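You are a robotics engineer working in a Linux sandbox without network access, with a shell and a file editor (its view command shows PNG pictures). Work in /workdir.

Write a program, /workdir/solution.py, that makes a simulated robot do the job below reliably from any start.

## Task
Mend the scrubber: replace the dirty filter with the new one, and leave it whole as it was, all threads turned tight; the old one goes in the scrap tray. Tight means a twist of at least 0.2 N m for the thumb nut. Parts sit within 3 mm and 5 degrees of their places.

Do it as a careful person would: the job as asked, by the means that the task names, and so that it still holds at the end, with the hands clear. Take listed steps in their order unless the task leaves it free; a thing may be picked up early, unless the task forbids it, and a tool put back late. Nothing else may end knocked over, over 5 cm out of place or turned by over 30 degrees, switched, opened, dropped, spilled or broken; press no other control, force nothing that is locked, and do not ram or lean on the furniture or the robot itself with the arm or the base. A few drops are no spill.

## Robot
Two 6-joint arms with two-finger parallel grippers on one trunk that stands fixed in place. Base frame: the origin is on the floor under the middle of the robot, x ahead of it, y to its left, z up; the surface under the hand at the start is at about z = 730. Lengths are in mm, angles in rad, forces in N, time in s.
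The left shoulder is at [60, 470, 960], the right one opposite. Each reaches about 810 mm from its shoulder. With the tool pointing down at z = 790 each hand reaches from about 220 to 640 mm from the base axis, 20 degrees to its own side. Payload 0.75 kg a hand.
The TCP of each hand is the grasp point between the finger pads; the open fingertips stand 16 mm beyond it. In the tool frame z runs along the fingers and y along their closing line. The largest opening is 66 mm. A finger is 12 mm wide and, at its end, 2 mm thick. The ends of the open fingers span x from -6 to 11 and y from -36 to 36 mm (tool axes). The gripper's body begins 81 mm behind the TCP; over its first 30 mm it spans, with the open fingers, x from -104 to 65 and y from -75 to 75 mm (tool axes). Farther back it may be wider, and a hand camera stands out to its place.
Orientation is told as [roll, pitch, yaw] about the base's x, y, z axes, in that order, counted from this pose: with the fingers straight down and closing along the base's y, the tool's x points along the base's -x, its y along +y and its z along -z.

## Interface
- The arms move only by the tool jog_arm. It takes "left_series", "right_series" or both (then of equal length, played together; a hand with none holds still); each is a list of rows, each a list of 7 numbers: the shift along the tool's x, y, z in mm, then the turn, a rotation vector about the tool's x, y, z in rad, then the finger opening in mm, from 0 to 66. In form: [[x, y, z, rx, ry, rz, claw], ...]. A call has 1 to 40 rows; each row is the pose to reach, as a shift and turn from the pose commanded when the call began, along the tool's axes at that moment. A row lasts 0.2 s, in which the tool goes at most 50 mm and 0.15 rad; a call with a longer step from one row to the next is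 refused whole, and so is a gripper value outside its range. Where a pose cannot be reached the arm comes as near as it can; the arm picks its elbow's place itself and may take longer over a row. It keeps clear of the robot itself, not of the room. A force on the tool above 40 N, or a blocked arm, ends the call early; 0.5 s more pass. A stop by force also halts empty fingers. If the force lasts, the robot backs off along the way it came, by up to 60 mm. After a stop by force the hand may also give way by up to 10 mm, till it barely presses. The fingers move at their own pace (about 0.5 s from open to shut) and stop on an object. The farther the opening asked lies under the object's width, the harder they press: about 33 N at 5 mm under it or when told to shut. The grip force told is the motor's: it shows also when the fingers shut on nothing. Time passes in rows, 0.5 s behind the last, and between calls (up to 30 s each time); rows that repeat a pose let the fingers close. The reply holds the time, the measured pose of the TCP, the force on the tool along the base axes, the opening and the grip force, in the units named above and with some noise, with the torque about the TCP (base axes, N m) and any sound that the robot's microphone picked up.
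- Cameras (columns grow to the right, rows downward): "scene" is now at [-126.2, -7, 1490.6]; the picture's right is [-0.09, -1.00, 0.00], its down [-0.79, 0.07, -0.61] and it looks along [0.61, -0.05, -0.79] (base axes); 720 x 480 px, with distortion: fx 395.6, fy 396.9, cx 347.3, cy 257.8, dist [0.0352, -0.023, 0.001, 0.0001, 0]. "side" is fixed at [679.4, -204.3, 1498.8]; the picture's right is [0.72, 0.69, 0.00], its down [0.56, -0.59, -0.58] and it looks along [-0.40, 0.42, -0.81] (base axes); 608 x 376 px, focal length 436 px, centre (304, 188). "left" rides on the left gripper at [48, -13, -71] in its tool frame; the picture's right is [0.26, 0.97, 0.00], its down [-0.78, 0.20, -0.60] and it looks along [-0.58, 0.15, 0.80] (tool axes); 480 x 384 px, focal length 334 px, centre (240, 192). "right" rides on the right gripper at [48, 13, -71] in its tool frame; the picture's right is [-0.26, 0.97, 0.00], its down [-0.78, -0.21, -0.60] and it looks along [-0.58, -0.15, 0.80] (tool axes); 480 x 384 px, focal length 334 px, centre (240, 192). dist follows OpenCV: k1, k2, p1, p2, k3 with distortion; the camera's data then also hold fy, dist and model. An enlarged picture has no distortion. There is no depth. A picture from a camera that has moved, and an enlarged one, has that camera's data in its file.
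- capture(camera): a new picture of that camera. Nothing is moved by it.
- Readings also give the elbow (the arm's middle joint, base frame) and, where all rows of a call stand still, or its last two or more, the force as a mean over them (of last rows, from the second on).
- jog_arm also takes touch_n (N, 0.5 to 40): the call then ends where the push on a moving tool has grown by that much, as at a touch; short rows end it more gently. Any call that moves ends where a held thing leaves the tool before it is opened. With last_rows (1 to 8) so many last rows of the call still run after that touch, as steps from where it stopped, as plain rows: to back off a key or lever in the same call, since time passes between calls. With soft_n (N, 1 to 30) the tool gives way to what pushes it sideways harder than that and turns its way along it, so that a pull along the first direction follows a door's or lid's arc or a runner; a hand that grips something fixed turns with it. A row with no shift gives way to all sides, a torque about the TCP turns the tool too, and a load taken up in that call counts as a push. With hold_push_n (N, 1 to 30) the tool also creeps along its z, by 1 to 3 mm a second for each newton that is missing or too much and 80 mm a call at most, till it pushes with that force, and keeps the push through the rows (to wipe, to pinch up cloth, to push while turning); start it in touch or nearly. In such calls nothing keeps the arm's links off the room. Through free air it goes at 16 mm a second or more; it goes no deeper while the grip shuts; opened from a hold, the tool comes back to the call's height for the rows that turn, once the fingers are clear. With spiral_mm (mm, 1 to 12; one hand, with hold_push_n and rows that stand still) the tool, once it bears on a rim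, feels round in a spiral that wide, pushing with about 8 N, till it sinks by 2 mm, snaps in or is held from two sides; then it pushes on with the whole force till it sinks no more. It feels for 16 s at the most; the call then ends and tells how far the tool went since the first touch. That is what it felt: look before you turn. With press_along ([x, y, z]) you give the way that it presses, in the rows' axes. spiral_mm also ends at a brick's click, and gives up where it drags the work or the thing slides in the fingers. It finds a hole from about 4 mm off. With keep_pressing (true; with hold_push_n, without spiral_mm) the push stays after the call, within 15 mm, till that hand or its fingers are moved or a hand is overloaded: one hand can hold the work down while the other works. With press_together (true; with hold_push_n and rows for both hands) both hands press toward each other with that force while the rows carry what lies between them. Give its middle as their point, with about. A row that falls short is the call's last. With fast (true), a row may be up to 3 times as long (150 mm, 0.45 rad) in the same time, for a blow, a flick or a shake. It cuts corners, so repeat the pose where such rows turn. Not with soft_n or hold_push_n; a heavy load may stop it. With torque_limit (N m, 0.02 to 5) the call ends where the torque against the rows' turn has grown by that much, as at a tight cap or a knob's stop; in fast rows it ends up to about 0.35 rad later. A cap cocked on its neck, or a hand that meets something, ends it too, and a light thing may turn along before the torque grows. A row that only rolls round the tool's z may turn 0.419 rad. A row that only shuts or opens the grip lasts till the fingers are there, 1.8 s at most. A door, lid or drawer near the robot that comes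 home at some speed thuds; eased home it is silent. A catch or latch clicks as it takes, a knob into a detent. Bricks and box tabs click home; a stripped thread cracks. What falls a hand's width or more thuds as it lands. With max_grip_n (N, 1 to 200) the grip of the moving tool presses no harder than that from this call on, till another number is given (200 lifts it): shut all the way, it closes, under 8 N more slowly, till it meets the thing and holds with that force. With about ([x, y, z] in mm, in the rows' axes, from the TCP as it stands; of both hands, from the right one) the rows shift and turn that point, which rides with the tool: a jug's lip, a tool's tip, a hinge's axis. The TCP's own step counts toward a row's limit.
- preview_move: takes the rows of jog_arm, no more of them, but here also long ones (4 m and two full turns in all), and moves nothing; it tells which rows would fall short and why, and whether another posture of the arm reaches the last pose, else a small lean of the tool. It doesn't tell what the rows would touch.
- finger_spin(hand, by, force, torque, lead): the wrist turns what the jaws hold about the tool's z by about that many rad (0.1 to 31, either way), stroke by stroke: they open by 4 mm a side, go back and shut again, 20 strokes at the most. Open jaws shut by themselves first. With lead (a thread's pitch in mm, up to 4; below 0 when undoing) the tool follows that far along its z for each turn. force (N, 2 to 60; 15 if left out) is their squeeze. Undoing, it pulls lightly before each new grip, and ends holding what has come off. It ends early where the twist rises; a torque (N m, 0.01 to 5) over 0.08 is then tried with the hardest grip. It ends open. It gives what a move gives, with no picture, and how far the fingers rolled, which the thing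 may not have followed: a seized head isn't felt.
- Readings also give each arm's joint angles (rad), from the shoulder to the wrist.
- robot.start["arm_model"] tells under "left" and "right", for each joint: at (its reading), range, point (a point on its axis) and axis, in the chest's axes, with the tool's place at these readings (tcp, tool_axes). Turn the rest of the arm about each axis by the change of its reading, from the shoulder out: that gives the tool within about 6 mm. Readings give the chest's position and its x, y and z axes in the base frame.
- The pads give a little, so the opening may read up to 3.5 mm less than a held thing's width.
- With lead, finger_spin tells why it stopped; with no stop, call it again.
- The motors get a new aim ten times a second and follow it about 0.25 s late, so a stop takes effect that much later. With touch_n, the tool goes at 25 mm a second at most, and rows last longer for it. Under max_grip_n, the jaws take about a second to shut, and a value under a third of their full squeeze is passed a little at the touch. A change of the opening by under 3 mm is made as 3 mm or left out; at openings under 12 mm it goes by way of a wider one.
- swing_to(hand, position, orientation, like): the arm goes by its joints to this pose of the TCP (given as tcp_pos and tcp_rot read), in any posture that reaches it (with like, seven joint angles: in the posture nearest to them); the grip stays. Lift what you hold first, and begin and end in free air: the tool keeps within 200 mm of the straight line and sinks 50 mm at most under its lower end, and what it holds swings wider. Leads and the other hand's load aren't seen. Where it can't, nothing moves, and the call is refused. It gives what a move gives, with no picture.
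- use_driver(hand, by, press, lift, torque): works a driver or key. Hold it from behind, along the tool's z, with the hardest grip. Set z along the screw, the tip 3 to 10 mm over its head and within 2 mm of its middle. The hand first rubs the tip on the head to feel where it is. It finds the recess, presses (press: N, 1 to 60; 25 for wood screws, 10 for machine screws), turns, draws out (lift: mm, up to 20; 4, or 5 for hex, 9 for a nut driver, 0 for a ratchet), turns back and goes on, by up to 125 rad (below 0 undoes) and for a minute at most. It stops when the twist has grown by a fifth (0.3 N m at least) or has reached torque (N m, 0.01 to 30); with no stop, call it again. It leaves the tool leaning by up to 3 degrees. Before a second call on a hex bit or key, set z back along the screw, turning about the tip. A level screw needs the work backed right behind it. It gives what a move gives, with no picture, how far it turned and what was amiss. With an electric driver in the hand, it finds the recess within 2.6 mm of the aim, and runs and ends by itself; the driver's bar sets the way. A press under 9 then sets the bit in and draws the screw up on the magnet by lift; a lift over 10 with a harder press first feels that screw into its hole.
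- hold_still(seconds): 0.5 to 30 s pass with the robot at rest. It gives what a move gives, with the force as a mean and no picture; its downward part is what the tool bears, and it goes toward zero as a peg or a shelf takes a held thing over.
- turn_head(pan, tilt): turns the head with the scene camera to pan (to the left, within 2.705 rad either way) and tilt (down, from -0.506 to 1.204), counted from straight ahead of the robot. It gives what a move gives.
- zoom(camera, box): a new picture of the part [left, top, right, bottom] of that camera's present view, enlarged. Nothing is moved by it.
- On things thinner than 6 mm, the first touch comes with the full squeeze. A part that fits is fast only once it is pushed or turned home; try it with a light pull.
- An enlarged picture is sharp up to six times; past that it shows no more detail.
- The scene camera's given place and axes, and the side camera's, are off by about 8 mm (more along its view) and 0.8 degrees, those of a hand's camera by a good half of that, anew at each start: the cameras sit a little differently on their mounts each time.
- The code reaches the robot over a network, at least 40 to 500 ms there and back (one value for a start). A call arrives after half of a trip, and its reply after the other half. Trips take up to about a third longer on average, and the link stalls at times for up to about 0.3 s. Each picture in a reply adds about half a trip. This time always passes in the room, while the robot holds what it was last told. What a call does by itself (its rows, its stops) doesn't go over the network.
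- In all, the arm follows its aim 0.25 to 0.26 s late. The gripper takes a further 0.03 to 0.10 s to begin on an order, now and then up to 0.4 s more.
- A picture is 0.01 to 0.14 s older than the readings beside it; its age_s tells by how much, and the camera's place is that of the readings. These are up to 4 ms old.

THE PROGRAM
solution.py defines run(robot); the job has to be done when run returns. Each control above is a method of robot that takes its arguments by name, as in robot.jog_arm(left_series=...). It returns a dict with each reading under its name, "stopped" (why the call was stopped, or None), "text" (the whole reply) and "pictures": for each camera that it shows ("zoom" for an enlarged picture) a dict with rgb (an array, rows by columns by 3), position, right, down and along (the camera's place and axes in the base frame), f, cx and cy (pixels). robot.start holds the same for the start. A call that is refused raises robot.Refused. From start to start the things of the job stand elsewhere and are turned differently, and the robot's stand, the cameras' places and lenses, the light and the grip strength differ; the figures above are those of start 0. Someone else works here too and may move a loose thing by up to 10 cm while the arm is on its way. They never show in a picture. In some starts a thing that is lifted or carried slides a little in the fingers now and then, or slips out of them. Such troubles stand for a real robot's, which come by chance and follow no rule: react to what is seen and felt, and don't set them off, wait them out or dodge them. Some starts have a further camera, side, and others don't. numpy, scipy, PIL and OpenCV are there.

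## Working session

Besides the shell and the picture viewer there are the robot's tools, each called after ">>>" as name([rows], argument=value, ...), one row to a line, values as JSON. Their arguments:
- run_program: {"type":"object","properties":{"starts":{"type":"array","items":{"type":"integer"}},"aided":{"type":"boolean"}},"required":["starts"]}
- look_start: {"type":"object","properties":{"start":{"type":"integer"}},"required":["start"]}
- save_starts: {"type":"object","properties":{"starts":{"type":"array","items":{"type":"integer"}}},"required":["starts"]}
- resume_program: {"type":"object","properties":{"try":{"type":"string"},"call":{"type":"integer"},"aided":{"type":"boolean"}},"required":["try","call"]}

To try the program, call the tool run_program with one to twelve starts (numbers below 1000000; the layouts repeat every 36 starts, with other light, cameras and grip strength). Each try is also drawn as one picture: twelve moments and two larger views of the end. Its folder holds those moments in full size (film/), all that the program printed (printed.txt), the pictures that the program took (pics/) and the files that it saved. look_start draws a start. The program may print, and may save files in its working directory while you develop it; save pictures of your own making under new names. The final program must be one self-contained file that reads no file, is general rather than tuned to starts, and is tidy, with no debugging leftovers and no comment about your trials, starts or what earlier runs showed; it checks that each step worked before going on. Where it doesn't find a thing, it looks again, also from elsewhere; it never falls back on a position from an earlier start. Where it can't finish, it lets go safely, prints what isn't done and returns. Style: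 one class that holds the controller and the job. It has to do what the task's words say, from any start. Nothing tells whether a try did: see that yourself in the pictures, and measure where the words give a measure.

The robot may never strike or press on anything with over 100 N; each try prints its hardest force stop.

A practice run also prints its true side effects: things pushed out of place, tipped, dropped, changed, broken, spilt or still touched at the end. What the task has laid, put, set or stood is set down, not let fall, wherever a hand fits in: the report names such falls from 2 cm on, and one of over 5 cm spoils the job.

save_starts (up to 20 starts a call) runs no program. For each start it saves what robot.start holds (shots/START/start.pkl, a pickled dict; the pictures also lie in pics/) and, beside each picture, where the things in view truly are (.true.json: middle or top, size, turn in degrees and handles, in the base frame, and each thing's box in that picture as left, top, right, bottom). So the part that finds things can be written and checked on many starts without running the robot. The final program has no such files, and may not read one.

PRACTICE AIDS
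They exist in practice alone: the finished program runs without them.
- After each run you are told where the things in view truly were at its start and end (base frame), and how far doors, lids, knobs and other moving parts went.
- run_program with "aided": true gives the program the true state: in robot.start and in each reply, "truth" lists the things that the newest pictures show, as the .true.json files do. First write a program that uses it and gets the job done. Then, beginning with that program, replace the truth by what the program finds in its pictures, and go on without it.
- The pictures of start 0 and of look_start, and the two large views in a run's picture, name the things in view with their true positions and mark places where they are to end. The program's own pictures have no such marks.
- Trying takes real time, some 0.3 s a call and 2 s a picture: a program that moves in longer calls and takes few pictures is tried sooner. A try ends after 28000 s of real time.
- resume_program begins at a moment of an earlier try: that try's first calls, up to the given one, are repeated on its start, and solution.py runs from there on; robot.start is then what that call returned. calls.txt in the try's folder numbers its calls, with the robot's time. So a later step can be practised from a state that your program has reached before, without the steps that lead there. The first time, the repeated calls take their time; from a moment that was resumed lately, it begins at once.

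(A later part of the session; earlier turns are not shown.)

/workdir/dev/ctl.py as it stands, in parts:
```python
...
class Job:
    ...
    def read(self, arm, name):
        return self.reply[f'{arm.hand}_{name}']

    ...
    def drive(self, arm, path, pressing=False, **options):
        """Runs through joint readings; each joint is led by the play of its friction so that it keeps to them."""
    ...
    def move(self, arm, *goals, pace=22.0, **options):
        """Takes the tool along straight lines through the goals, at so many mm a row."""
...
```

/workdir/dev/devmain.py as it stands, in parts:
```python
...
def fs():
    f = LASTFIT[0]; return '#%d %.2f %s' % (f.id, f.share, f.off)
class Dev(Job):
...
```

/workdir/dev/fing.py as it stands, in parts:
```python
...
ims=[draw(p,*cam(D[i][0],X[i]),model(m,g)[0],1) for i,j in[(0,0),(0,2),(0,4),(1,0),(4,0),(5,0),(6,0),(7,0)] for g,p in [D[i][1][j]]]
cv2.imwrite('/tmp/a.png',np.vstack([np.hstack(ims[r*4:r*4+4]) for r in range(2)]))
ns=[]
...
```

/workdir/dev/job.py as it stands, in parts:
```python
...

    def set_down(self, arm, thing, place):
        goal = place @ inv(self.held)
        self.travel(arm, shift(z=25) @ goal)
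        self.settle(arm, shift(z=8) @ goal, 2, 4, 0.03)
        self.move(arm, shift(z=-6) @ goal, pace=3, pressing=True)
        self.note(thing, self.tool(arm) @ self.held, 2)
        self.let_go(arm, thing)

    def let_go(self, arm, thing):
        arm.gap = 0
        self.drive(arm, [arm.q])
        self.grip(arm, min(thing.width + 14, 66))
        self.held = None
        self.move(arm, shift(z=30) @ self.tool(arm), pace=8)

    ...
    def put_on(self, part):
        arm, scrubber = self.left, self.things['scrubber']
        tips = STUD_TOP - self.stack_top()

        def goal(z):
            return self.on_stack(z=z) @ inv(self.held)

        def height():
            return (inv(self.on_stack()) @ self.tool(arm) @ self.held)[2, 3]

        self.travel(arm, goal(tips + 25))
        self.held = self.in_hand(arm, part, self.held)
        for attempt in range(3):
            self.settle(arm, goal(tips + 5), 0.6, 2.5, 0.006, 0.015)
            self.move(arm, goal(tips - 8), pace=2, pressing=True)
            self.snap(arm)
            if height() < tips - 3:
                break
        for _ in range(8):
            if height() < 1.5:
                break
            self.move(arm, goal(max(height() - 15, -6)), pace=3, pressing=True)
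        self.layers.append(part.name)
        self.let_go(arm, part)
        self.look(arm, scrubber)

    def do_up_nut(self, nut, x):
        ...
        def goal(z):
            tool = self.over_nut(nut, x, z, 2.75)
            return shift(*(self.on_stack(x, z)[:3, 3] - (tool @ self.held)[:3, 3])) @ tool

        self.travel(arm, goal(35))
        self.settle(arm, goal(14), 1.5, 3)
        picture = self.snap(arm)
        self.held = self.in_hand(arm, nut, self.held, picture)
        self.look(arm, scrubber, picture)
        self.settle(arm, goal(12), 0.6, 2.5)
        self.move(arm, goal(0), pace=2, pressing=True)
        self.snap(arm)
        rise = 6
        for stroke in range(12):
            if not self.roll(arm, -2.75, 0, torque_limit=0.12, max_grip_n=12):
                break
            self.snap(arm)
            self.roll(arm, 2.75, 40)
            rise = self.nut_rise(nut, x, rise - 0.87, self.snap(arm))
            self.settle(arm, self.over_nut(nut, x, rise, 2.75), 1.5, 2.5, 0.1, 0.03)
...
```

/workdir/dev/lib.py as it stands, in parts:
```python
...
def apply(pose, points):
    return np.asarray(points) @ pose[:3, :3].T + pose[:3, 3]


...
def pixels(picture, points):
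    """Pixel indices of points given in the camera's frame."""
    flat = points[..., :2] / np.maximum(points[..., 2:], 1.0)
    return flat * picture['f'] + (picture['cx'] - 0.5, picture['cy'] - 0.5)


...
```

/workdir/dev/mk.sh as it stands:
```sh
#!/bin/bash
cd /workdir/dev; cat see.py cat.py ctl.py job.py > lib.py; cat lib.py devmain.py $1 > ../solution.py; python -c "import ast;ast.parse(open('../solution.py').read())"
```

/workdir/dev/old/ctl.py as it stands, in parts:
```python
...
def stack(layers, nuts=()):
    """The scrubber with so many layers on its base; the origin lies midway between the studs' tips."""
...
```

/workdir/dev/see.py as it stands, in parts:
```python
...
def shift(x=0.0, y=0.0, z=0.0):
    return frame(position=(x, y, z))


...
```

>>> run_program(starts=[0], aided=true)

```text
start 0: the program ran to its end; ended at 292 s after 121 calls; force stops 0; side effects: none; picture: runs/010_start0/film.png
truly, at the start (base frame, mm): filter middle [361.0, -36.0, 748.0], turned -140.0 degrees; carbon cartridge middle [380.0, 85.0, 796.0], turned -90.0 degrees; scrubber fan middle [380.0, 85.0, 815.0], turned -90.0 degrees; thumb nut middle [380.0, 121.0, 829.0], turned -90.0 degrees; thumb nut middle [380.0, 49.0, 829.0], turned -90.0 degrees; dirty filter middle [380.0, 85.0, 776.0], turned -90.0 degrees; scrap top [400.0, 250.0, 743.0], turned -90.0 degrees; air scrubber base middle [380.0, 85.0, 785.0], turned -90.0 degrees; air scrubber project board middle [445.0, 85.0, 737.0], turned -90.0 degrees; round dusting brush middle [502.0, -215.0, 773.0], turned -90.0 degrees; cleaning caddy middle [325.0, -271.0, 747.0], turned -90.0 degrees; scrubber leaflet middle [624.0, 85.0, 872.0], turned -90.0 degrees; pump spray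 bottle middle [290.0, 367.0, 785.0], turned -90.0 degrees; scrap tray middle [400.0, 250.0, 751.0], turned -90.0 degrees; bed adhesive stick middle [290.0, 433.0, 773.0], turned -90.0 degrees; adhesive cap middle [222.0, 365.0, 742.0], turned -90.0 degrees
truly, at the end (base frame, mm): filter middle [361.0, -36.0, 748.0], turned -140.0 degrees; carbon cartridge middle [381.0, 84.0, 796.0], turned -90.0 degrees; scrubber fan middle [270.0, 266.0, 747.0], turned -1.0 degrees; thumb nut middle [243.0, 122.0, 745.0], turned 155.0 degrees; thumb nut middle [295.0, 120.0, 745.0], turned 165.0 degrees; dirty filter middle [381.0, 84.0, 776.0], turned -90.0 degrees; scrap top [400.0, 250.0, 743.0], turned -90.0 degrees; pump spray bottle middle [290.0, 367.0, 785.0], turned -90.0 degrees; adhesive cap middle [222.0, 365.0, 742.0], turned -90.0 degrees; scrap tray middle [400.0, 250.0, 751.0], turned -90.0 degrees; bed adhesive stick middle [290.0, 433.0, 773.0], turned -90.0 degrees; spray cap middle [222.0, 425.0, 743.0], turned -90.0 degrees; air scrubber base middle [381.0, 84.0, 785.0], turned -90.0 degrees; yellow cloth middle [429.0, 465.0, 756.0], its own corners [[440.0, 469.0, 735.0], [531.0, 411.0, 772.0], [492.0, 428.0, 764.0], [356.0, 507.0, 731.0]], 22% lying open; air scrubber project board middle [445.0, 85.0, 737.0], turned -90.0 degrees; rag tray middle [460.0, 437.0, 747.0], turned -90.0 degrees
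  0. ] (array([-0.5,  0.3, 23.1]), array([ -1. ,   0. , -57.3]))
90 t229    TRUE nut 243,122,745,155,0 379,48,846,-92,1
90 t229 look scrubber True #23 0.74 [ 0.8 -0.   0.6  0.1  0.4 -0.3] s6 [381.7  89.8 739. ] -89.6 [ 12   6  -7 -61  17 -56]
91 t237    TRUE nut 243,122,745,155,0 298,116,776,165,3
92 t238    TRUE nut 243,122,745,155,0 295,120,754,166,2
92 t238 settle 1 True [-0.1 -0.6  0.4  0.1 -0.2 -0.4]
93 t241    TRUE nut 243,122,745,155,0 295,120,745,165,0
93 t241 move press [295.7 125.3 760.4] [ 0.1 -0.9 -4.3 -0.2  0.3  0.2] [-2.6, 4.8, 17.1]
94 t242 roll J7 1.053 gap 24.5 33.3 F [-2.2, 3.8, 17.9] M [0.23, 0.16, 0.01] [295.8 125.1 760.4]
97 t246 look far nut True #24 0.47 [ 0.3 -0.2 -0.6 -0.   0.1 -0. ] s0 [296.8 125.6 738.7] -0.2 [ 12   6  -7 -61  16 -55]
===== 3 call 97
99 t252 look scrubber True #25 0.75 [ 0.   0.  -0.2 -0.1  0.1  0. ] s0 [381.8  89.8 738.7] -89.6 [ 12   5  -6 -61  16 -55]
101 t256 settle 2 True [ 0.6 -1.   0.4 -0.3 -0.3 -0. ]
102 t256 look scrubber True #26 0.68 [ 0.7  0.   0.2 -0.1 -0.4 -0. ] s2 [381.7  89.7 738.7] -89.6 [ 12   6  -6 -62  16 -54]
108 t267 settle 6 True [-0.2 -0.5  0.3  0.1  0.1  0.1]
109 t269    TRUE fan 381,84,815,-90,0; cartridge 381,84,796,-90,0
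109 t269 roll J7 -0.639 gap 53.0 33.0 F [2.0, -3.1, 0.0] M [0.01, 0.02, 0.02] [382.3  86.8 828.8]
110 t269 in_hand fan #27 0.68 [ 0.8  0.4  0.1 -0.   0.5  0.4] (array([ 2.3, -0.2, 22. ]), array([ -1. ,   0.3, -57.3]))
111 t272    TRUE fan 381,84,829,-90,1; base 381,84,785,-90,0; dirty 381,84,776,-90,0
111 t272 move  [382.3  87.1 843.2] [-0.4  0.6 -0.4  0.2 -0.1 -0. ] [2.8, -4.4, -2.1]
112 t274    TRUE fan 381,85,842,-90,1
112 t274 move  [381.7  88.2 855.4] [ 0.1 -0.5  1.8 -0.  -0.  -0.1] [-0.4, 0.6, -3.6]
113 t276    TRUE fan 381,85,855,-90,1
113 t276 move  [382.1  87.8 868.8] [-0.2 -0.1  0.6 -0.2  0.  -0.2] [-0.6, -0.1, -3.4]
114 t276    TRUE fan 381,84,856,-90,1
114 t276 in_hand fan #28 0.72 [-0.   0.1 -0.2 -0.5 -0.4 -0.3] (array([ 2.3, -0.1, 22.2]), array([ -0.5,   0.8, -57.3]))
115 t282    TRUE fan 276,261,776,-1,1
116 t284    TRUE fan 270,265,755,-1,0
116 t284 settle 1 True [ 1.6 -0.   0.1  0.1  0.1 -0.1]
117 t286    TRUE fan 270,266,747,-1,0
117 t286 move press [272.7 271.  760.4] [ 1.1 -1.5 -5.5  0.  -0.2 -0.1] [-13.3, 11.2, 35.1]
118 t288 roll J7 0.835 gap 53.0 33.2 F [-0.5, 1.0, 1.7] M [-0.08, -0.08, -0.03] [272.6 271.  760.7]
121 t291 look fan True #29 0.78 [-0.4  0.1  0.9 -0.1 -0.3 -0.4] s2 [270.1 271.5 740.3] -0.2 [ 12   3  -7 -62  20 -54]
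===== 4 call 121
```

```bash
cd /workdir; cat runs/010_start0/printed.txt | cut -c1-170 | head -150
```

```text
===== 0 call 0
3 t7 look scrubber True #0 0.71 [  7.6 -10.4  -1.4  -2.   -2.9   4.9] s2 [380.2  90.1 738.8] -88.5 [ 12   9 -13 -58  23 -36]
5 t12 look scrubber True #1 0.77 [ 0.2  0.8  0.5 -0.2 -0.3  0.2] s1 [380.7  90.8 739.5] -89.7 [ 13   4  -7 -62  20 -57]
7 t17 look scrubber True #2 0.67 [ 0.2 -0.1  0.  -0.2  0.   0.1] s0 [381.2  90.4 739.7] -90.0 [ 13   5  -9 -63  20 -63]
===== 1 call 7
10 t26 settle 2 True [ 1.6  0.5  2.   0.2 -0.  -0. ]
11 t26 look scrubber True #3 0.69 [ 0.1 -0.1  0.1 -0.   0.1 -0. ] s0 [381.2  90.3 739.8] -89.9 [ 13   5  -9 -62  20 -62]
14 t31 settle 3 True [ 0.1 -0.   1.5 -0.4 -0.  -0.1]
15 t36    TRUE nut 380,121,830,-136,0 380,49,829,-90,0
15 t36 roll J7 2.731 gap 24.5 33.3 F [-0.4, -0.3, 6.3] M [0.08, 0.0, -0.04] [381.7 125.4 844.7]
17 t40 rise 0.38 #4 0.57 [ 0.3  0.1 -0.5  0.1  0.1 -0. ]
18 t45    TRUE nut 380,121,831,177,0 380,49,829,-90,0
18 t45 roll J7 2.724 gap 24.5 33.5 F [-0.4, 0.3, 2.3] M [-0.06, 0.27, -0.05] [381.2 125.8 844.3]
19 t49    TRUE nut 380,121,831,177,0 381,49,829,-90,0
20 t49 rise 1.09 #5 0.55 [-0.1  0.2 -0.2  0.  -0.  -0. ]
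21 t52 settle 1 True [-1.  -0.7  1.8 -0.2  0.  -0.5]
22 t56    TRUE fan 381,85,815,-90,0; base 381,85,785,-90,0; dirty 381,85,776,-90,0; nut 381,121,832,130,0 381,49,829,-90,0; cartridge 381,85,796,-90,0
22 t56 roll J7 2.720 gap 24.5 32.8 F [2.2, -3.1, 0.8] M [0.18, 0.09, -0.05] [381.5 125.8 846.7]
23 t60    TRUE nut 381,121,832,131,0 381,49,829,-90,0
24 t60 rise 1.72 #6 0.54 [ 0.2  0.2 -0.2  0.   0.1  0. ]
25 t62 settle 1 True [-0.4 -0.4 -1.5  0.   0.2  0.4]
26 t67    TRUE fan 380,85,815,-90,0; base 380,85,785,-90,0; dirty 380,85,776,-90,0; nut 380,121,833,85,0 380,49,829,-90,0; cartridge 380,85,796,-90,0
26 t67 roll J7 2.733 gap 24.5 33.0 F [0.8, -0.3, 0.2] M [-0.05, 0.04, -0.03] [380.7 126.  849.8]
27 t71    TRUE nut 380,121,833,86,0 380,49,829,-90,0
28 t71 rise 3.23 #7 0.53 [ 0.   0.1  0.6  0.   0.1 -0. ]
29 t76    TRUE nut 380,121,834,38,0 380,49,829,-90,0
29 t76 roll J7 2.721 gap 24.5 33.1 F [-1.3, 1.0, 1.3] M [0.08, 0.0, -0.04] [380.8 125.6 851.7]
31 t80 rise 3.65 #8 0.57 [ 0.6 -0.2 -0.5  0.   0.2 -0. ]
33 t84 settle 2 True [ 0.4  0.  -0.   0.2  0.  -0.1]
34 t89    TRUE nut 380,121,834,-7,0 381,49,829,-90,0
34 t89 roll J7 2.743 gap 24.5 33.0 F [-1.7, 2.1, 10.3] M [0.09, -0.15, -0.07] [381.1 125.9 849.8]
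35 t93    TRUE nut 380,121,835,-7,0 380,49,829,-90,0
36 t93 rise 4.48 #9 0.56 [ 0.5 -0.2 -0.   0.   0.1 -0. ]
37 t98    TRUE nut 381,120,835,-54,0 381,49,829,-90,0
37 t98 roll J7 2.726 gap 24.5 32.6 F [-1.3, 0.5, 7.7] M [0.0, -0.12, 0.0] [381.3 125.9 848.8]
38 t102    TRUE nut 380,120,835,-54,0 380,49,829,-90,0
39 t102 rise 5.63 #10 0.55 [ 0.9  0.4  0.3 -0.2  0.2 -0. ]
41 t106 settle 2 True [ 0.6  0.2 -0.4  0.2 -0.   0.5]
42 t111    TRUE nut 381,121,836,-99,0 381,49,829,-90,0
42 t111 roll J7 2.735 gap 24.5 32.7 F [1.1, -2.3, -0.2] M [0.08, 0.03, -0.05] [381.2 126.6 852.9]
43 t113    TRUE nut 380,121,845,-98,0 381,49,829,-90,0
43 t113 move  [381.  126.5 861.9] [ 0.2  0.1  1.  -0.1 -0.1 -0.6] [-0.1, 0.9, -3.6]
44 t113    TRUE nut 380,121,846,-98,0 381,49,829,-90,0
44 t113 in_hand near nut #11 0.55 [ 0.1  0.1 -1.5 -0.7 -0.2 -0. ] (array([ 0.3,  0.1, 23.3]), array([  0.2,   0.7, -57.3]))
45 t113    TRUE nut 381,120,846,-98,0 381,49,829,-90,0
45 t113 look scrubber True #12 0.59 [ 0.2  0.1  0.3  0.  -0.2  0.1] s0 [381.1  90.4 739.8] -89.9 [ 13   5  -9 -63  20 -61]
46 t120    TRUE nut 247,118,775,155,1 381,49,829,-90,0
47 t122    TRUE nut 245,121,755,155,1 381,49,829,-90,0
47 t122 settle 1 True [-0.3 -0.7  0.8 -0.   0.  -0.5]
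48 t124    TRUE nut 243,122,746,155,1 381,49,829,-90,0
48 t124 move press [245.4 126.3 761. ] [ 1.  -1.3 -3.9 -0.1 -0.4 -0.1] [-3.8, 6.9, 15.7]
49 t126 roll J7 1.134 gap 24.5 32.7 F [-3.1, 5.9, 16.7] M [0.23, 0.06, -0.02] [245.5 126.1 761. ]
50 t127    TRUE nut 243,122,745,155,0 381,49,829,-90,0
52 t129 look near nut True #13 0.48 [ 0.4 -0.1 -1.6 -0.1 -0.   0. ] s2 [244.8 126.8 738.8] 0.1 [ 13   6  -7 -63  17 -60]
===== 2 call 52
54 t140 settle 1 True [-0.6  1.2 -0.5  0.3  0.3  0.2]
55 t140 look scrubber True #14 0.73 [-0.   0.6 -0.2  0.   0.2  0.1] s1 [381.7  90.6 739. ] -89.4 [ 13   5  -7 -62  18 -55]
57 t144 settle 2 True [ 0.2 -1.   1.3 -0.2 -0.2 -0.1]
58 t149    TRUE nut 243,122,745,155,0 380,49,830,-136,0
58 t149 roll J7 2.740 gap 24.8 33.7 F [-1.5, 0.3, 6.3] M [-0.2, -0.21, -0.01] [381.1  55.9 843.5]
59 t153    TRUE nut 243,122,745,155,0 380,49,830,-135,0
60 t153 rise 0.57 #15 0.55 [ 0.2 -0.6 -0.3  0.  -0.   0. ]
61 t155 settle 1 True [ 0.3  0.1 -0.1  0.2  0.2  0.4]
62 t160    TRUE fan 379,85,815,-90,0; base 380,85,786,-90,0; dirty 379,85,776,-90,0; nut 243,122,745,155,0 379,49,832,179,0; cartridge 379,85,796,-90,0
62 t160 roll J7 2.738 gap 24.8 33.0 F [1.0, -0.4, -0.9] M [-0.15, -0.06, -0.04] [380.8  53.9 847.3]
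63 t164    TRUE fan 380,85,815,-90,0; base 380,85,785,-90,0; dirty 380,85,776,-90,0; nut 243,122,745,155,0 380,49,831,180,0; cartridge 380,85,796,-90,0
64 t164 rise 1.09 #16 0.54 [ 0.6 -0.9 -0.4  0.2  0.1  0. ]
65 t166 settle 1 True [-0.   0.2 -0.8  0.3  0.2  0.9]
66 t171    TRUE nut 243,122,745,155,0 380,49,832,135,0
66 t171 roll J7 2.742 gap 24.8 33.2 F [-2.3, 1.8, 1.9] M [0.1, 0.05, -0.05] [381.4  53.7 847.5]
68 t175 rise 1.6 #17 0.54 [ 0.2 -0.8 -0.4  0.1 -0.   0. ]
69 t180    TRUE fan 379,85,815,-90,0; dirty 379,85,776,-90,0; nut 243,122,745,155,0 380,49,833,88,0; cartridge 379,85,796,-90,0
69 t180 roll J7 2.729 gap 24.5 32.6 F [-0.2, -0.4, 7.3] M [0.16, 0.28, -0.02] [381.3  53.8 845.3]
71 t184 rise 3.21 #18 0.56 [-0.2 -0.6  0.7  0.1 -0.1  0. ]
72 t187 settle 1 True [0.9 1.2 1.6 0.2 0.3 0.4]
73 t191    TRUE fan 379,84,815,-90,0; base 380,84,785,-90,0; dirty 379,84,776,-90,0; nut 243,122,745,155,0 380,49,834,42,0; cartridge 379,84,796,-90,0
73 t191 roll J7 2.726 gap 24.5 32.6 F [3.1, -5.0, 0.2] M [0.09, 0.05, 0.0] [381.1  53.  847.6]
74 t195    TRUE dirty 380,84,776,-90,0; nut 243,122,745,155,0 380,48,834,43,0
75 t195 rise 3.67 #19 0.58 [ 0.7 -0.7 -0.4  0.2 -0.1  0. ]
76 t198 settle 1 True [ 0.1  0.5 -1.2  0.4  0.3 -0.1]
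77 t202    TRUE base 380,85,786,-90,0; nut 243,122,745,155,0 380,49,835,-3,0
77 t202 roll J7 2.731 gap 24.5 32.9 F [1.4, -1.8, 0.3] M [0.21, 0.15, -0.02] [381.8  53.8 851. ]
78 t206    TRUE fan 380,84,815,-90,0; base 380,85,785,-90,0; cartridge 380,84,796,-90,0
79 t206 rise 4.19 #20 0.62 [ 0.6 -0.7 -0.4  0.  -0.2 -0. ]
80 t209 settle 1 True [-1.4 -0.2 -2.3  0.5  0.6  0.1]
81 t213    TRUE fan 380,85,815,-90,0; dirty 380,85,776,-90,0; nut 243,122,745,155,0 380,50,835,-49,0; cartridge 380,85,796,-90,0
81 t213 roll J7 2.735 gap 24.5 32.5 F [0.6, 0.3, 5.4] M [0.08, 0.11, -0.02] [381.9  54.1 851.4]
83 t217 rise 5.2 #21 0.58 [-0.4 -0.3  0.1 -0.  -0.1  0. ]
86 t223 settle 3 True [1.1 0.8 0.1 0.4 0.4 0.3]
87 t227    TRUE fan 380,84,815,-90,0; base 380,84,785,-90,0; dirty 380,84,776,-90,0; nut 243,122,745,155,0 380,48,837,-93,1; cartridge 380,84,796,-90,0
87 t227 roll J7 2.740 gap 24.5 33.0 F [0.7, -0.3, -0.1] M [0.02, 0.03, 0.02] [381.2  53.2 852.5]
88 t229    TRUE nut 243,122,745,155,0 379,49,845,-92,1
88 t229 move  [380.4  53.7 860.7] [ 0.8 -0.4  1.7 -0.6 -0.4 -0.7] [-0.1, 0.1, -3.7]
89 t229 in_hand far nut #22 0.54 [ 0.9  0.3 -1.3 -0.   1.   0. ] (array([-0.5,  0.3, 23.1]), array([ -1. ,   0. , -57.3]))
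90 t229    TRUE nut 243,122,745,155,0 379,48,846,-92,1
90 t229 look scrubber True #23 0.74 [ 0.8 -0.   0.6  0.1  0.4 -0.3] s6 [381.7  89.8 739. ] -89.6 [ 12   6  -7 -61  17 -56]
91 t237    TRUE nut 243,122,745,155,0 298,116,776,165,3
92 t238    TRUE nut 243,122,745,155,0 295,120,754,166,2
92 t238 settle 1 True [-0.1 -0.6  0.4  0.1 -0.2 -0.4]
93 t241    TRUE nut 243,122,745,155,0 295,120,745,165,0
93 t241 move press [295.7 125.3 760.4] [ 0.1 -0.9 -4.3 -0.2  0.3  0.2] [-2.6, 4.8, 17.1]
94 t242 roll J7 1.053 gap 24.5 33.3 F [-2.2, 3.8, 17.9] M [0.23, 0.16, 0.01] [295.8 125.1 760.4]
97 t246 look far nut True #24 0.47 [ 0.3 -0.2 -0.6 -0.   0.1 -0. ] s0 [296.8 125.6 738.7] -0.2 [ 12   6  -7 -61  16 -55]
===== 3 call 97
99 t252 look scrubber True #25 0.75 [ 0.   0.  -0.2 -0.1  0.1  0. ] s0 [381.8  89.8 738.7] -89.6 [ 12   5  -6 -61  16 -55]
101 t256 settle 2 True [ 0.6 -1.   0.4 -0.3 -0.3 -0. ]
102 t256 look scrubber True #26 0.68 [ 0.7  0.   0.2 -0.1 -0.4 -0. ] s2 [381.7  89.7 738.7] -89.6 [ 12   6  -6 -62  16 -54]
108 t267 settle 6 True [-0.2 -0.5  0.3  0.1  0.1  0.1]
109 t269    TRUE fan 381,84,815,-90,0; cartridge 381,84,796,-90,0
109 t269 roll J7 -0.639 gap 53.0 33.0 F [2.0, -3.1, 0.0] M [0.01, 0.02, 0.02] [382.3  86.8 828.8]
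110 t269 in_hand fan #27 0.68 [ 0.8  0.4  0.1 -0.   0.5  0.4] (array([ 2.3, -0.2, 22. ]), array([ -1. ,   0.3, -57.3]))
111 t272    TRUE fan 381,84,829,-90,1; base 381,84,785,-90,0; dirty 381,84,776,-90,0
111 t272 move  [382.3  87.1 843.2] [-0.4  0.6 -0.4  0.2 -0.1 -0. ] [2.8, -4.4, -2.1]
112 t274    TRUE fan 381,85,842,-90,1
112 t274 move  [381.7  88.2 855.4] [ 0.1 -0.5  1.8 -0.  -0.  -0.1] [-0.4, 0.6, -3.6]
113 t276    TRUE fan 381,85,855,-90,1
113 t276 move  [382.1  87.8 868.8] [-0.2 -0.1  0.6 -0.2  0.  -0.2] [-0.6, -0.1, -3.4]
114 t276    TRUE fan 381,84,856,-90,1
114 t276 in_hand fan #28 0.72 [-0.   0.1 -0.2 -0.5 -0.4 -0.3] (array([ 2.3, -0.1, 22.2]), array([ -0.5,   0.8, -57.3]))
115 t282    TRUE fan 276,261,776,-1,1
116 t284    TRUE fan 270,265,755,-1,0
116 t284 settle 1 True [ 1.6 -0.   0.1  0.1  0.1 -0.1]
117 t286    TRUE fan 270,266,747,-1,0
117 t286 move press [272.7 271.  760.4] [ 1.1 -1.5 -5.5  0.  -0.2 -0.1] [-13.3, 11.2, 35.1]
118 t288 roll J7 0.835 gap 53.0 33.2 F [-0.5, 1.0, 1.7] M [-0.08, -0.08, -0.03] [272.6 271.  760.7]
121 t291 look fan True #29 0.78 [-0.4  0.1  0.9 -0.1 -0.3 -0.4] s2 [270.1 271.5 740.3] -0.2 [ 12   3  -7 -62  20 -54]
===== 4 call 121
```

```bash
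cd /workdir/dev; python - <<'EOF'
import pickle,numpy as np
np.set_printoptions(precision=1,suppress=True,linewidth=200)
L=[l for l in pickle.load(open('../runs/010_start0/log.pkl','rb')) if l[0]!='fit']
for n in (46,47,48,49,50,51,115,116,117,118,119,120):
    name,a,r=L[n-1]
    rows=np.array(a.get('left_series',[[0]*7]))
    print(n,name,len(rows),rows[0][:3],rows[-1][:3],rows[-1][3:6]*1e3,rows[-1][6],'|',r['left_tcp_pos'],r['left_wrist_force'],r.get('left_mean force'),r['left_moment'],r['left_joint angles'])
print(L[116][2]['text']);print(L[117][2]['text'])
EOF
```

```text
46 jog_arm 22 [ 0.3  0.5 -8. ] [-64.7 121.8  95.3] [ -60.5  -49.5 1851.7] 0.0 | [246.9, 119.5, 790.5] [1.4, -0.6, 2.5] None [0.08, 0.1, 0.0] [1.066, 0.449, 0.0, 1.918, 0.045, 0.759, 1.15]
47 jog_arm 4 [-0.7  1.6  6.3] [ 0.4  4.  18.9] [ -6.9  14.9 -13.2] 0.0 | [245.1, 123.0, 770.7] [0.8, -1.1, 1.4] None [0.13, 0.02, -0.04] [1.063, 0.494, 0.0, 1.929, 0.059, 0.716, 1.148]
48 jog_arm 6 [-0.1 -0.1  2.6] [ 1.5 -1.  13.2] [-0.6 -1.5 13.2] 0.0 | [243.7, 123.6, 761.5] [-3.8, 6.9, 15.7] None [0.18, 0.06, -0.01] [1.061, 0.517, 0.0, 1.93, 0.066, 0.696, 1.134]
49 jog_arm 2 [0. 0. 0.] [0. 0. 0.] [0. 0. 0.] 0.0 | [243.8, 123.4, 761.5] [-3.1, 5.9, 16.7] [-2.51, 5.88, 16.57] [0.23, 0.06, -0.02] [1.061, 0.517, 0.0, 1.93, 0.066, 0.695, 1.134]
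50 jog_arm 1 [0. 0. 0.] [0. 0. 0.] [0. 0. 0.] 39.0 | [242.7, 124.8, 755.9] [-2.0, 3.5, 3.2] [-1.63, 3.8, 5.2] [0.04, 0.08, 0.03] [1.065, 0.531, 0.0, 1.93, 0.058, 0.689, 1.136]
51 jog_arm 5 [ -0.8  -4.3 -17.6] [ -0.1  -6.9 -41.5] [30.  -7.8  4.9] 39.0 | [241.9, 124.1, 782.5] [0.2, 0.0, -3.9] None [-0.11, -0.1, -0.02] [1.065, 0.464, 0.0, 1.929, 0.063, 0.756, 1.134]
115 jog_arm 19 [17.7 -5.6  2. ] [206.9 -90.4  87.8] [  -60.7    55.4 -1597.9] 0.0 | [276.7, 263.0, 790.8] [0.8, -1.3, 2.3] None [0.09, 0.1, -0.02] [0.75, 0.227, 0.0, 2.32, 0.035, 0.565, 0.829]
116 jog_arm 4 [1.1 1.6 6.9] [ 4.3  3.9 20.8] [-15.8   8.1  -3.4] 0.0 | [271.7, 266.9, 769.6] [1.2, -0.8, 1.9] None [0.1, 0.09, -0.01] [0.756, 0.29, 0.0, 2.337, 0.03, 0.501, 0.848]
117 jog_arm 6 [-1.5  1.   2.7] [-6.1 -2.4 12.4] [ 5.1 -7.1  1.6] 0.0 | [272.4, 268.4, 761.2] [-13.3, 11.2, 35.1] None [0.15, 0.5, 0.07] [0.749, 0.318, 0.0, 2.337, 0.035, 0.476, 0.836]
118 jog_arm 2 [ 0. -0.  0.] [ 0. -0.  0.] [ 0. -0.  0.] 0.0 | [272.2, 268.3, 761.6] [-0.5, 1.0, 1.7] [-1.58, 0.27, 2.06] [-0.08, -0.08, -0.03] [0.749, 0.318, 0.0, 2.337, 0.035, 0.478, 0.834]
119 jog_arm 1 [0. 0. 0.] [0. 0. 0.] [0. 0. 0.] 66.0 | [272.2, 268.3, 761.6] [-0.7, 0.8, -0.8] [-0.84, -0.04, -0.15] [-0.07, -0.12, -0.02] [0.749, 0.318, 0.0, 2.337, 0.037, 0.478, 0.833]
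120 jog_arm 5 [ -3.4  -4.9 -19.2] [ -1.7  -5.7 -41.7] [ 29.9 -13.8   6.7] 66.0 | [272.1, 266.7, 797.4] [1.7, -1.3, -3.0] None [-0.1, -0.07, 0.03] [0.75, 0.194, 0.0, 2.337, 0.04, 0.585, 0.834]
time: 285.7
left_tcp_pos: [272.4, 268.4, 761.2]
left_tcp_rot: [-0.018, 0.005, 0.121]
left_wrist_force: [-13.3, 11.2, 35.1]
left_moment: [0.15, 0.5, 0.07]
left_finger_gap: 53.0
left_grasp_force: 32.8
left_joint angles: [0.749, 0.318, 0.0, 2.337, 0.035, 0.476, 0.836]
left_elbow: [170.1, 368.3, 1225.9]
right_tcp_pos: [329.3, -303.2, 1006.0]
right_tcp_rot: [0.021, -0.009, -0.002]
right_wrist_force: [0.0, 0.7, -0.5]
right_moment: [0.02, 0.02, -0.01]
right_finger_gap: 66.0
right_grasp_force: 0.1
right_joint angles: [0.545, -0.133, 0.0, 1.904, 0.014, 1.353, 0.543]
right_elbow: [76.1, -460.0, 1265.0]
left joints allow a turn about the tool's z of: [3.84, -2.094]
chest position: [-0.5, -0.1, 960.0]
chest axes: [[1.0, 0.0, 0.0006], [0.0, 1.0, 0.0001], [-0.0006, -0.0001, 1.0]]
head pan, tilt: [-0.086, 0.915]
time: 287.6
left_tcp_pos: [272.2, 268.3, 761.6]
left_tcp_rot: [-0.017, 0.005, 0.119]
left_wrist_force: [-0.5, 1.0, 1.7]
left_mean force: [-1.58, 0.27, 2.06]
left_moment: [-0.08, -0.08, -0.03]
left_finger_gap: 53.0
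left_grasp_force: 33.2
left_joint angles: [0.749, 0.318, 0.0, 2.337, 0.035, 0.478, 0.834]
left_elbow: [170.1, 368.3, 1225.9]
right_tcp_pos: [329.4, -303.2, 1006.0]
right_tcp_rot: [0.021, -0.009, -0.002]
right_wrist_force: [0.0, -0.5, 1.1]
right_mean force: [0.0, -0.05, -0.11]
right_moment: [0.02, -0.03, 0.0]
right_finger_gap: 66.0
right_grasp_force: 0.1
right_joint angles: [0.545, -0.133, 0.0, 1.904, 0.014, 1.353, 0.543]
right_elbow: [76.1, -460.0, 1265.0]
left joints allow a turn about the tool's z of: [3.84, -2.094]
chest position: [0.0, 0.0, 960.0]
chest axes: [[1.0, 0.0, 0.0], [0.0, 1.0, 0.0], [0.0, 0.0, 1.0]]
head pan, tilt: [-0.086, 0.915]
```

```bash
cd /workdir/dev; cat > dbg.py <<'EOF'
from lib import *
import pickle,glob
np.set_printoptions(precision=2,suppress=True,linewidth=200)
def draw(p,pose,edges,good=None,sc=1,im=None,gam=0.7):
    if im is None: im=cv2.resize(np.uint8(255*(p['rgb'][...,::-1]/255.)**gam),None,fx=sc,fy=sc,interpolation=cv2.INTER_CUBIC)
    for i,q in enumerate(pixels(p,apply(pose,edges[:,:3]))):
        if abs(q).max()<5000: cv2.circle(im,tuple(int(v) for v in np.round((q+.5)*sc-.5)),1,(0,255,0) if good is None or len(good)!=len(edges) or good[i]>.5 else (255,0,255),-1)
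    return im
def rectify(p,pose,z=0,s=8,a=56,b=36,gam=0.7):
    X,Y=np.meshgrid(np.arange(-a,a,1/s),np.arange(b,-b,-1/s))
    u=pixels(p,apply(pose,np.stack([X,Y,z+0*X],-1))).astype(np.float32)
    return np.uint8(255*(cv2.remap(np.ascontiguousarray(p['rgb'][...,::-1]),u,None,cv2.INTER_CUBIC)/255.)**gam)
def sheet(ims,cols=4,name='/tmp/a.png',size=None):
    size=size or ims[0].shape[1::-1]
    ims=[cv2.resize(i,size,interpolation=cv2.INTER_AREA) for i in ims]; ims+=[ims[0]*0]*(-len(ims)%cols)
    cv2.imwrite(name,np.vstack([np.hstack(ims[r:r+cols]) for r in range(0,len(ims),cols)]))
def log(run): return pickle.load(open(glob.glob('/workdir/runs/%s*/log.pkl'%run)[0],'rb'))
def fits(run): return [l[1] for l in log(run) if l[0]=='fit']
def show(run,ids,cols=3,sc=1.3,name='/tmp/a.png'):
    F=fits(run); ims=[]
    for i in ids:
        f=F[i]; im=draw(f['pic'],f['fit']['pose'],f['fit']['edges'],f['fit']['good'],sc); cv2.putText(im,'#%d %.2f'%(i,f['fit']['share']),(5,20),0,.7,(0,255,255),2); ims.append(im)
    sheet(ims,cols,name)
if __name__=='__main__':
    import sys; ids=[int(a) for a in sys.argv[2:]]; show(sys.argv[1],ids,3 if len(ids)>4 else 2,1.2 if len(ids)>4 else 1.6)
EOF
python dbg.py 010 10 13 23 27 28 29
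```

```text
(no output)
```

View /tmp/a.png

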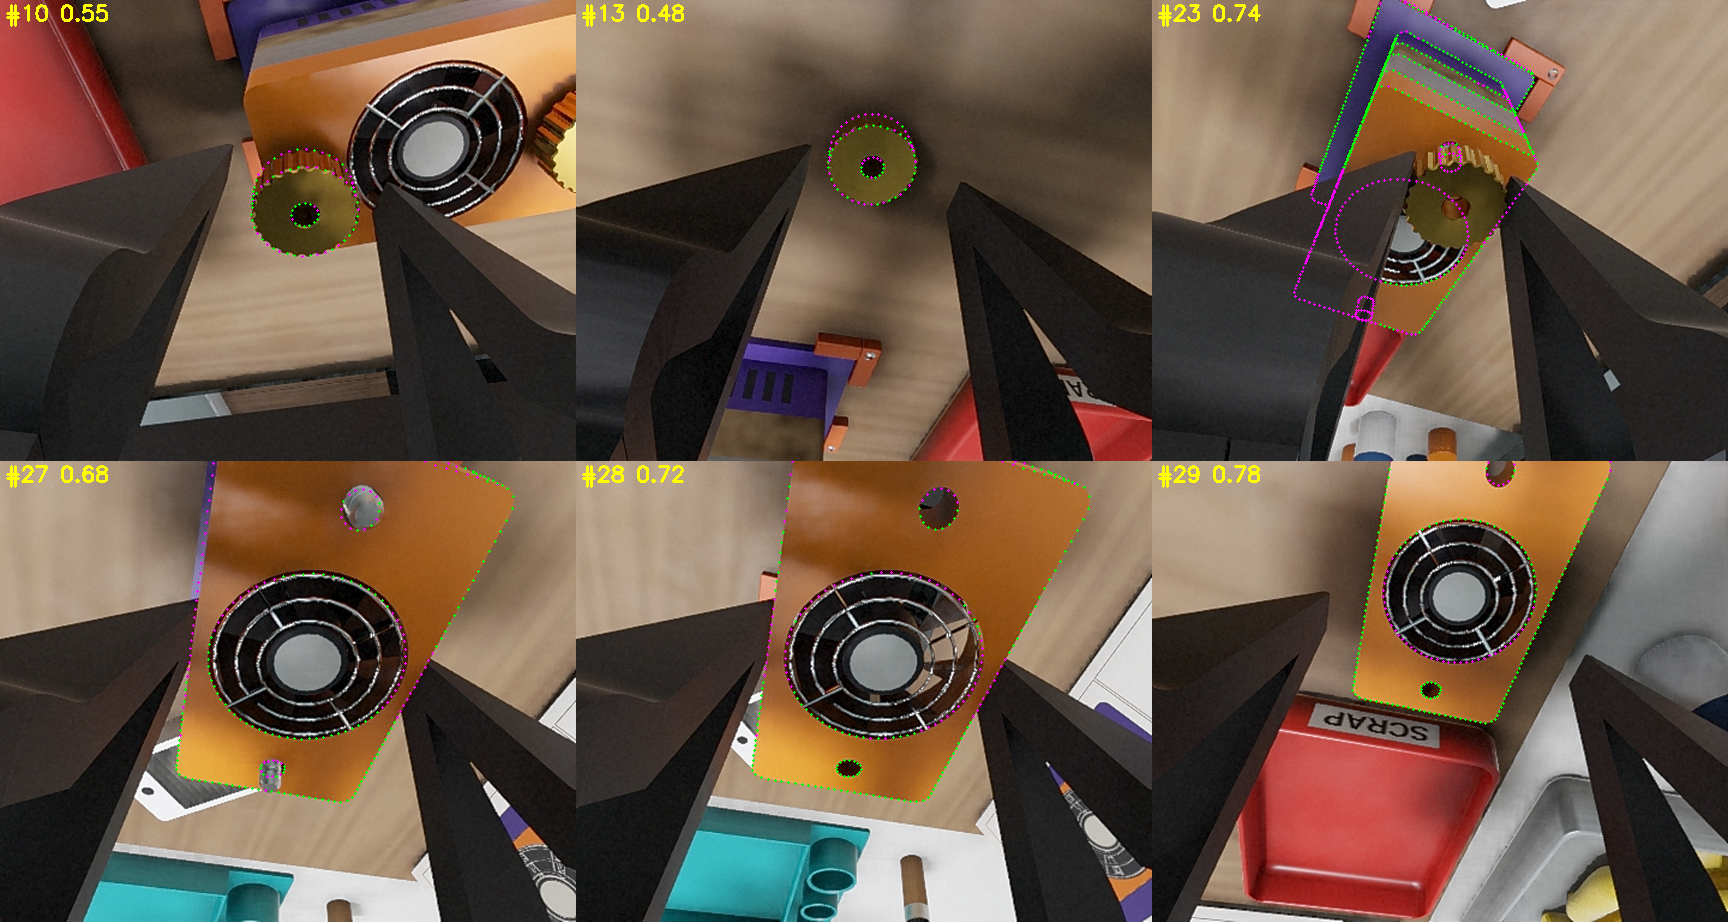

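```bash
cd /workdir/dev; python - <<'EOF'
s=open('job.py').read()
s=s.replace('''        self.move(arm, shift(z=-6) @ goal, pace=3, pressing=True)
''','''        self.lower(arm, shift(z=-6) @ goal)
''')
s=s.replace('''        arm.gap = 0
        self.drive(arm, [arm.q])
''','')
s=s.replace('''    def set_down(self''','''    def lower(self, arm, goal, touch=6, pace=1.5):
        """Goes down toward the goal; tells whether something was touched on the way."""
        return not self.move(arm, goal, pace=pace, pressing=True, touch_n=touch)

    def set_down(self''')
s=s.replace('''            self.move(arm, goal(tips - 8), pace=2, pressing=True)
''','''            self.lower(arm, goal(tips - 8))
''')
s=s.replace('''            self.move(arm, goal(max(height() - 15, -6)), pace=3, pressing=True)
''','''            self.lower(arm, goal(max(height() - 20, -5)), 10, 2.5)
''')
s=s.replace('''        self.move(arm, goal(0), pace=2, pressing=True)
''','''        self.lower(arm, goal(2))
''')
open('job.py','w').write(s)
EOF
sed -i "s#^RESUME.*#RESUME, FIRST, LAST = '/workdir/runs/010_start0/ck_4.pkl', 4, 9#" e6.py; ./mk.sh e6.py; ls ../runs/010_start0
```

```text
calls.txt
ck_0.pkl
ck_1.pkl
ck_2.pkl
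ck_3.pkl
ck_4.pkl
film
film.png
log.pkl
pics
printed.txt
solution.py
```

>>> resume_program(try="010_start0", call=121, aided=true)

```text
start 0: the program ran to its end; ended at 744 s after 226 calls; force stops 0; side effects: none; picture: runs/011_start0/film.png
truly, at the start (base frame, mm): filter middle [361.0, -36.0, 748.0], turned -140.0 degrees; carbon cartridge middle [380.0, 85.0, 796.0], turned -90.0 degrees; scrubber fan middle [380.0, 85.0, 815.0], turned -90.0 degrees; thumb nut middle [380.0, 121.0, 829.0], turned -90.0 degrees; thumb nut middle [380.0, 49.0, 829.0], turned -90.0 degrees; dirty filter middle [380.0, 85.0, 776.0], turned -90.0 degrees; scrap top [400.0, 250.0, 743.0], turned -90.0 degrees; air scrubber base middle [380.0, 85.0, 785.0], turned -90.0 degrees; air scrubber project board middle [445.0, 85.0, 737.0], turned -90.0 degrees; round dusting brush middle [502.0, -215.0, 773.0], turned -90.0 degrees; cleaning caddy middle [325.0, -271.0, 747.0], turned -90.0 degrees; scrubber leaflet middle [624.0, 85.0, 872.0], turned -90.0 degrees; pump spray bottle middle [290.0, 367.0, 785.0], turned -90.0 degrees; scrap tray middle [400.0, 250.0, 751.0], turned -90.0 degrees; bed adhesive stick middle [290.0, 433.0, 773.0], turned -90.0 degrees; adhesive cap middle [222.0, 365.0, 742.0], turned -90.0 degrees
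truly, at the end (base frame, mm): filter middle [352.0, 177.0, 767.0], turned 93.0 degrees; carbon cartridge middle [381.0, 84.0, 778.0], turned -90.0 degrees; scrubber fan middle [381.0, 84.0, 797.0], turned -90.0 degrees; thumb nut middle [381.0, 121.0, 829.0], turned -95.0 degrees; thumb nut middle [295.0, 120.0, 745.0], turned 165.0 degrees; dirty filter middle [418.0, 238.0, 763.0], turned -90.0 degrees; scrap top [401.0, 249.0, 743.0], turned -90.0 degrees; air scrubber base middle [380.0, 85.0, 785.0], turned -91.0 degrees; air scrubber project board middle [445.0, 85.0, 737.0], turned -90.0 degrees; scrap tray middle [401.0, 249.0, 751.0], turned -90.0 degrees; scrubber leaflet middle [624.0, 85.0, 872.0], turned -90.0 degrees; cleaning caddy middle [325.0, -271.0, 747.0], turned -90.0 degrees; pump spray bottle middle [290.0, 367.0, 785.0], turned -90.0 degrees; round dusting brush middle [502.0, -215.0, 773.0], turned -90.0 degrees; adhesive cap middle [222.0, 365.0, 742.0], turned -90.0 degrees; motor lead plug middle [388.0, -457.0, 735.0], turned -90.0 degrees
, -0.02, 0.27] [381.8 124.3 847.9]
329 t709    TRUE nut 381,120,830,-94,0 295,120,745,165,0
329 t709 roll J7 0.819 gap 24.8 33.2 F [-1.8, 1.8, -0.1] M [-0.03, -0.1, 0.28] [381.5 124.3 847.8]
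330 t711 roll J7 0.788 gap 24.8 32.9 F [-2.3, 2.7, -0.4] M [-0.01, -0.06, 0.23] [381.5 124.2 847.9]
331 t713    TRUE fan 381,84,797,-90,0; cartridge 381,84,778,-90,0
331 t713 roll J7 0.754 gap 24.8 33.1 F [-1.0, 1.9, 0.2] M [-0.07, -0.06, 0.23] [381.9 124.  847.9]
332 t715    TRUE fan 381,84,797,-91,0; cartridge 381,84,778,-91,0
332 t715 roll J7 0.723 gap 24.8 32.7 F [-1.0, 1.6, -0.6] M [-0.01, -0.07, 0.27] [381.8 124.1 847.9]
333 t717 roll J7 0.696 gap 24.8 33.0 F [-1.3, 2.3, -0.8] M [-0.07, -0.1, 0.27] [381.6 124.2 847.9]
334 t719    TRUE nut 381,120,829,-94,0 295,120,745,165,0
334 t719 roll J7 0.669 gap 24.8 33.0 F [1.5, -0.3, 3.4] M [0.01, 0.15, 0.24] [381.8 124.1 847.8]
335 t721 roll J7 0.641 gap 24.8 32.8 F [-2.2, 2.3, 0.0] M [-0.03, -0.13, 0.29] [381.3 124.2 847.8]
336 t723 roll J7 0.616 gap 24.8 32.9 F [1.6, -0.6, 1.0] M [-0.02, 0.15, 0.32] [381.5 124.3 847.8]
337 t725    TRUE dirty 418,238,763,-90,14; nut 381,120,829,-95,0 295,120,745,165,0
337 t725 roll J7 0.588 gap 24.8 33.3 F [0.2, 2.4, -0.3] M [0.0, 0.1, 0.35] [381.4 124.2 847.9]
338 t727    TRUE base 380,85,785,-91,0; fan 381,84,797,-90,0; cartridge 381,84,778,-90,0; nut 381,121,829,-96,0 295,120,745,165,0
338 t727 roll J7 0.539 gap 24.5 33.1 F [-1.4, 2.3, 0.5] M [-0.01, -0.12, 0.19] [381.6 124.2 847.7]
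339 t729    TRUE fan 381,84,797,-91,0; cartridge 381,84,778,-91,0
339 t729 roll J7 0.517 gap 24.5 33.1 F [-1.9, 3.5, -0.2] M [0.07, -0.12, 0.21] [381.5 124.1 847.5]
340 t731 roll J7 0.482 gap 24.5 32.8 F [0.0, 1.4, 1.0] M [0.07, -0.07, 0.24] [381.5 124.1 847.6]
341 t733 roll J7 0.452 gap 24.5 32.7 F [-1.8, 1.8, 0.1] M [-0.01, -0.06, 0.17] [381.6 124.  847.7]
342 t735    TRUE nut 381,120,829,-96,0 295,120,745,165,0
342 t735 roll J7 0.424 gap 24.5 33.3 F [-0.6, 1.8, 0.6] M [-0.02, -0.11, 0.27] [381.4 124.2 847.6]
343 t737    TRUE base 380,84,785,-91,0
343 t737 roll J7 0.403 gap 24.5 32.9 F [-1.0, 2.1, 0.0] M [0.03, 0.16, 0.3] [381.3 124.3 847.6]
344 t739 roll J7 0.377 gap 24.5 33.4 F [-1.7, 1.1, 0.5] M [0.03, 0.15, 0.36] [381.3 124.2 847.6]
345 t740    TRUE base 380,85,785,-91,0; fan 381,84,797,-90,0; cartridge 381,84,778,-90,0; nut 381,121,829,-95,0 295,120,745,165,0
347 t742 look scrubber True #41 0.54 [ 1.   0.1 -0.1  0.  -0.2 -0.2] s2 [382.1  88.3 741.4] -89.9 [ 17  -5  -5 -67  19 -48]
===== 10 call 347
```

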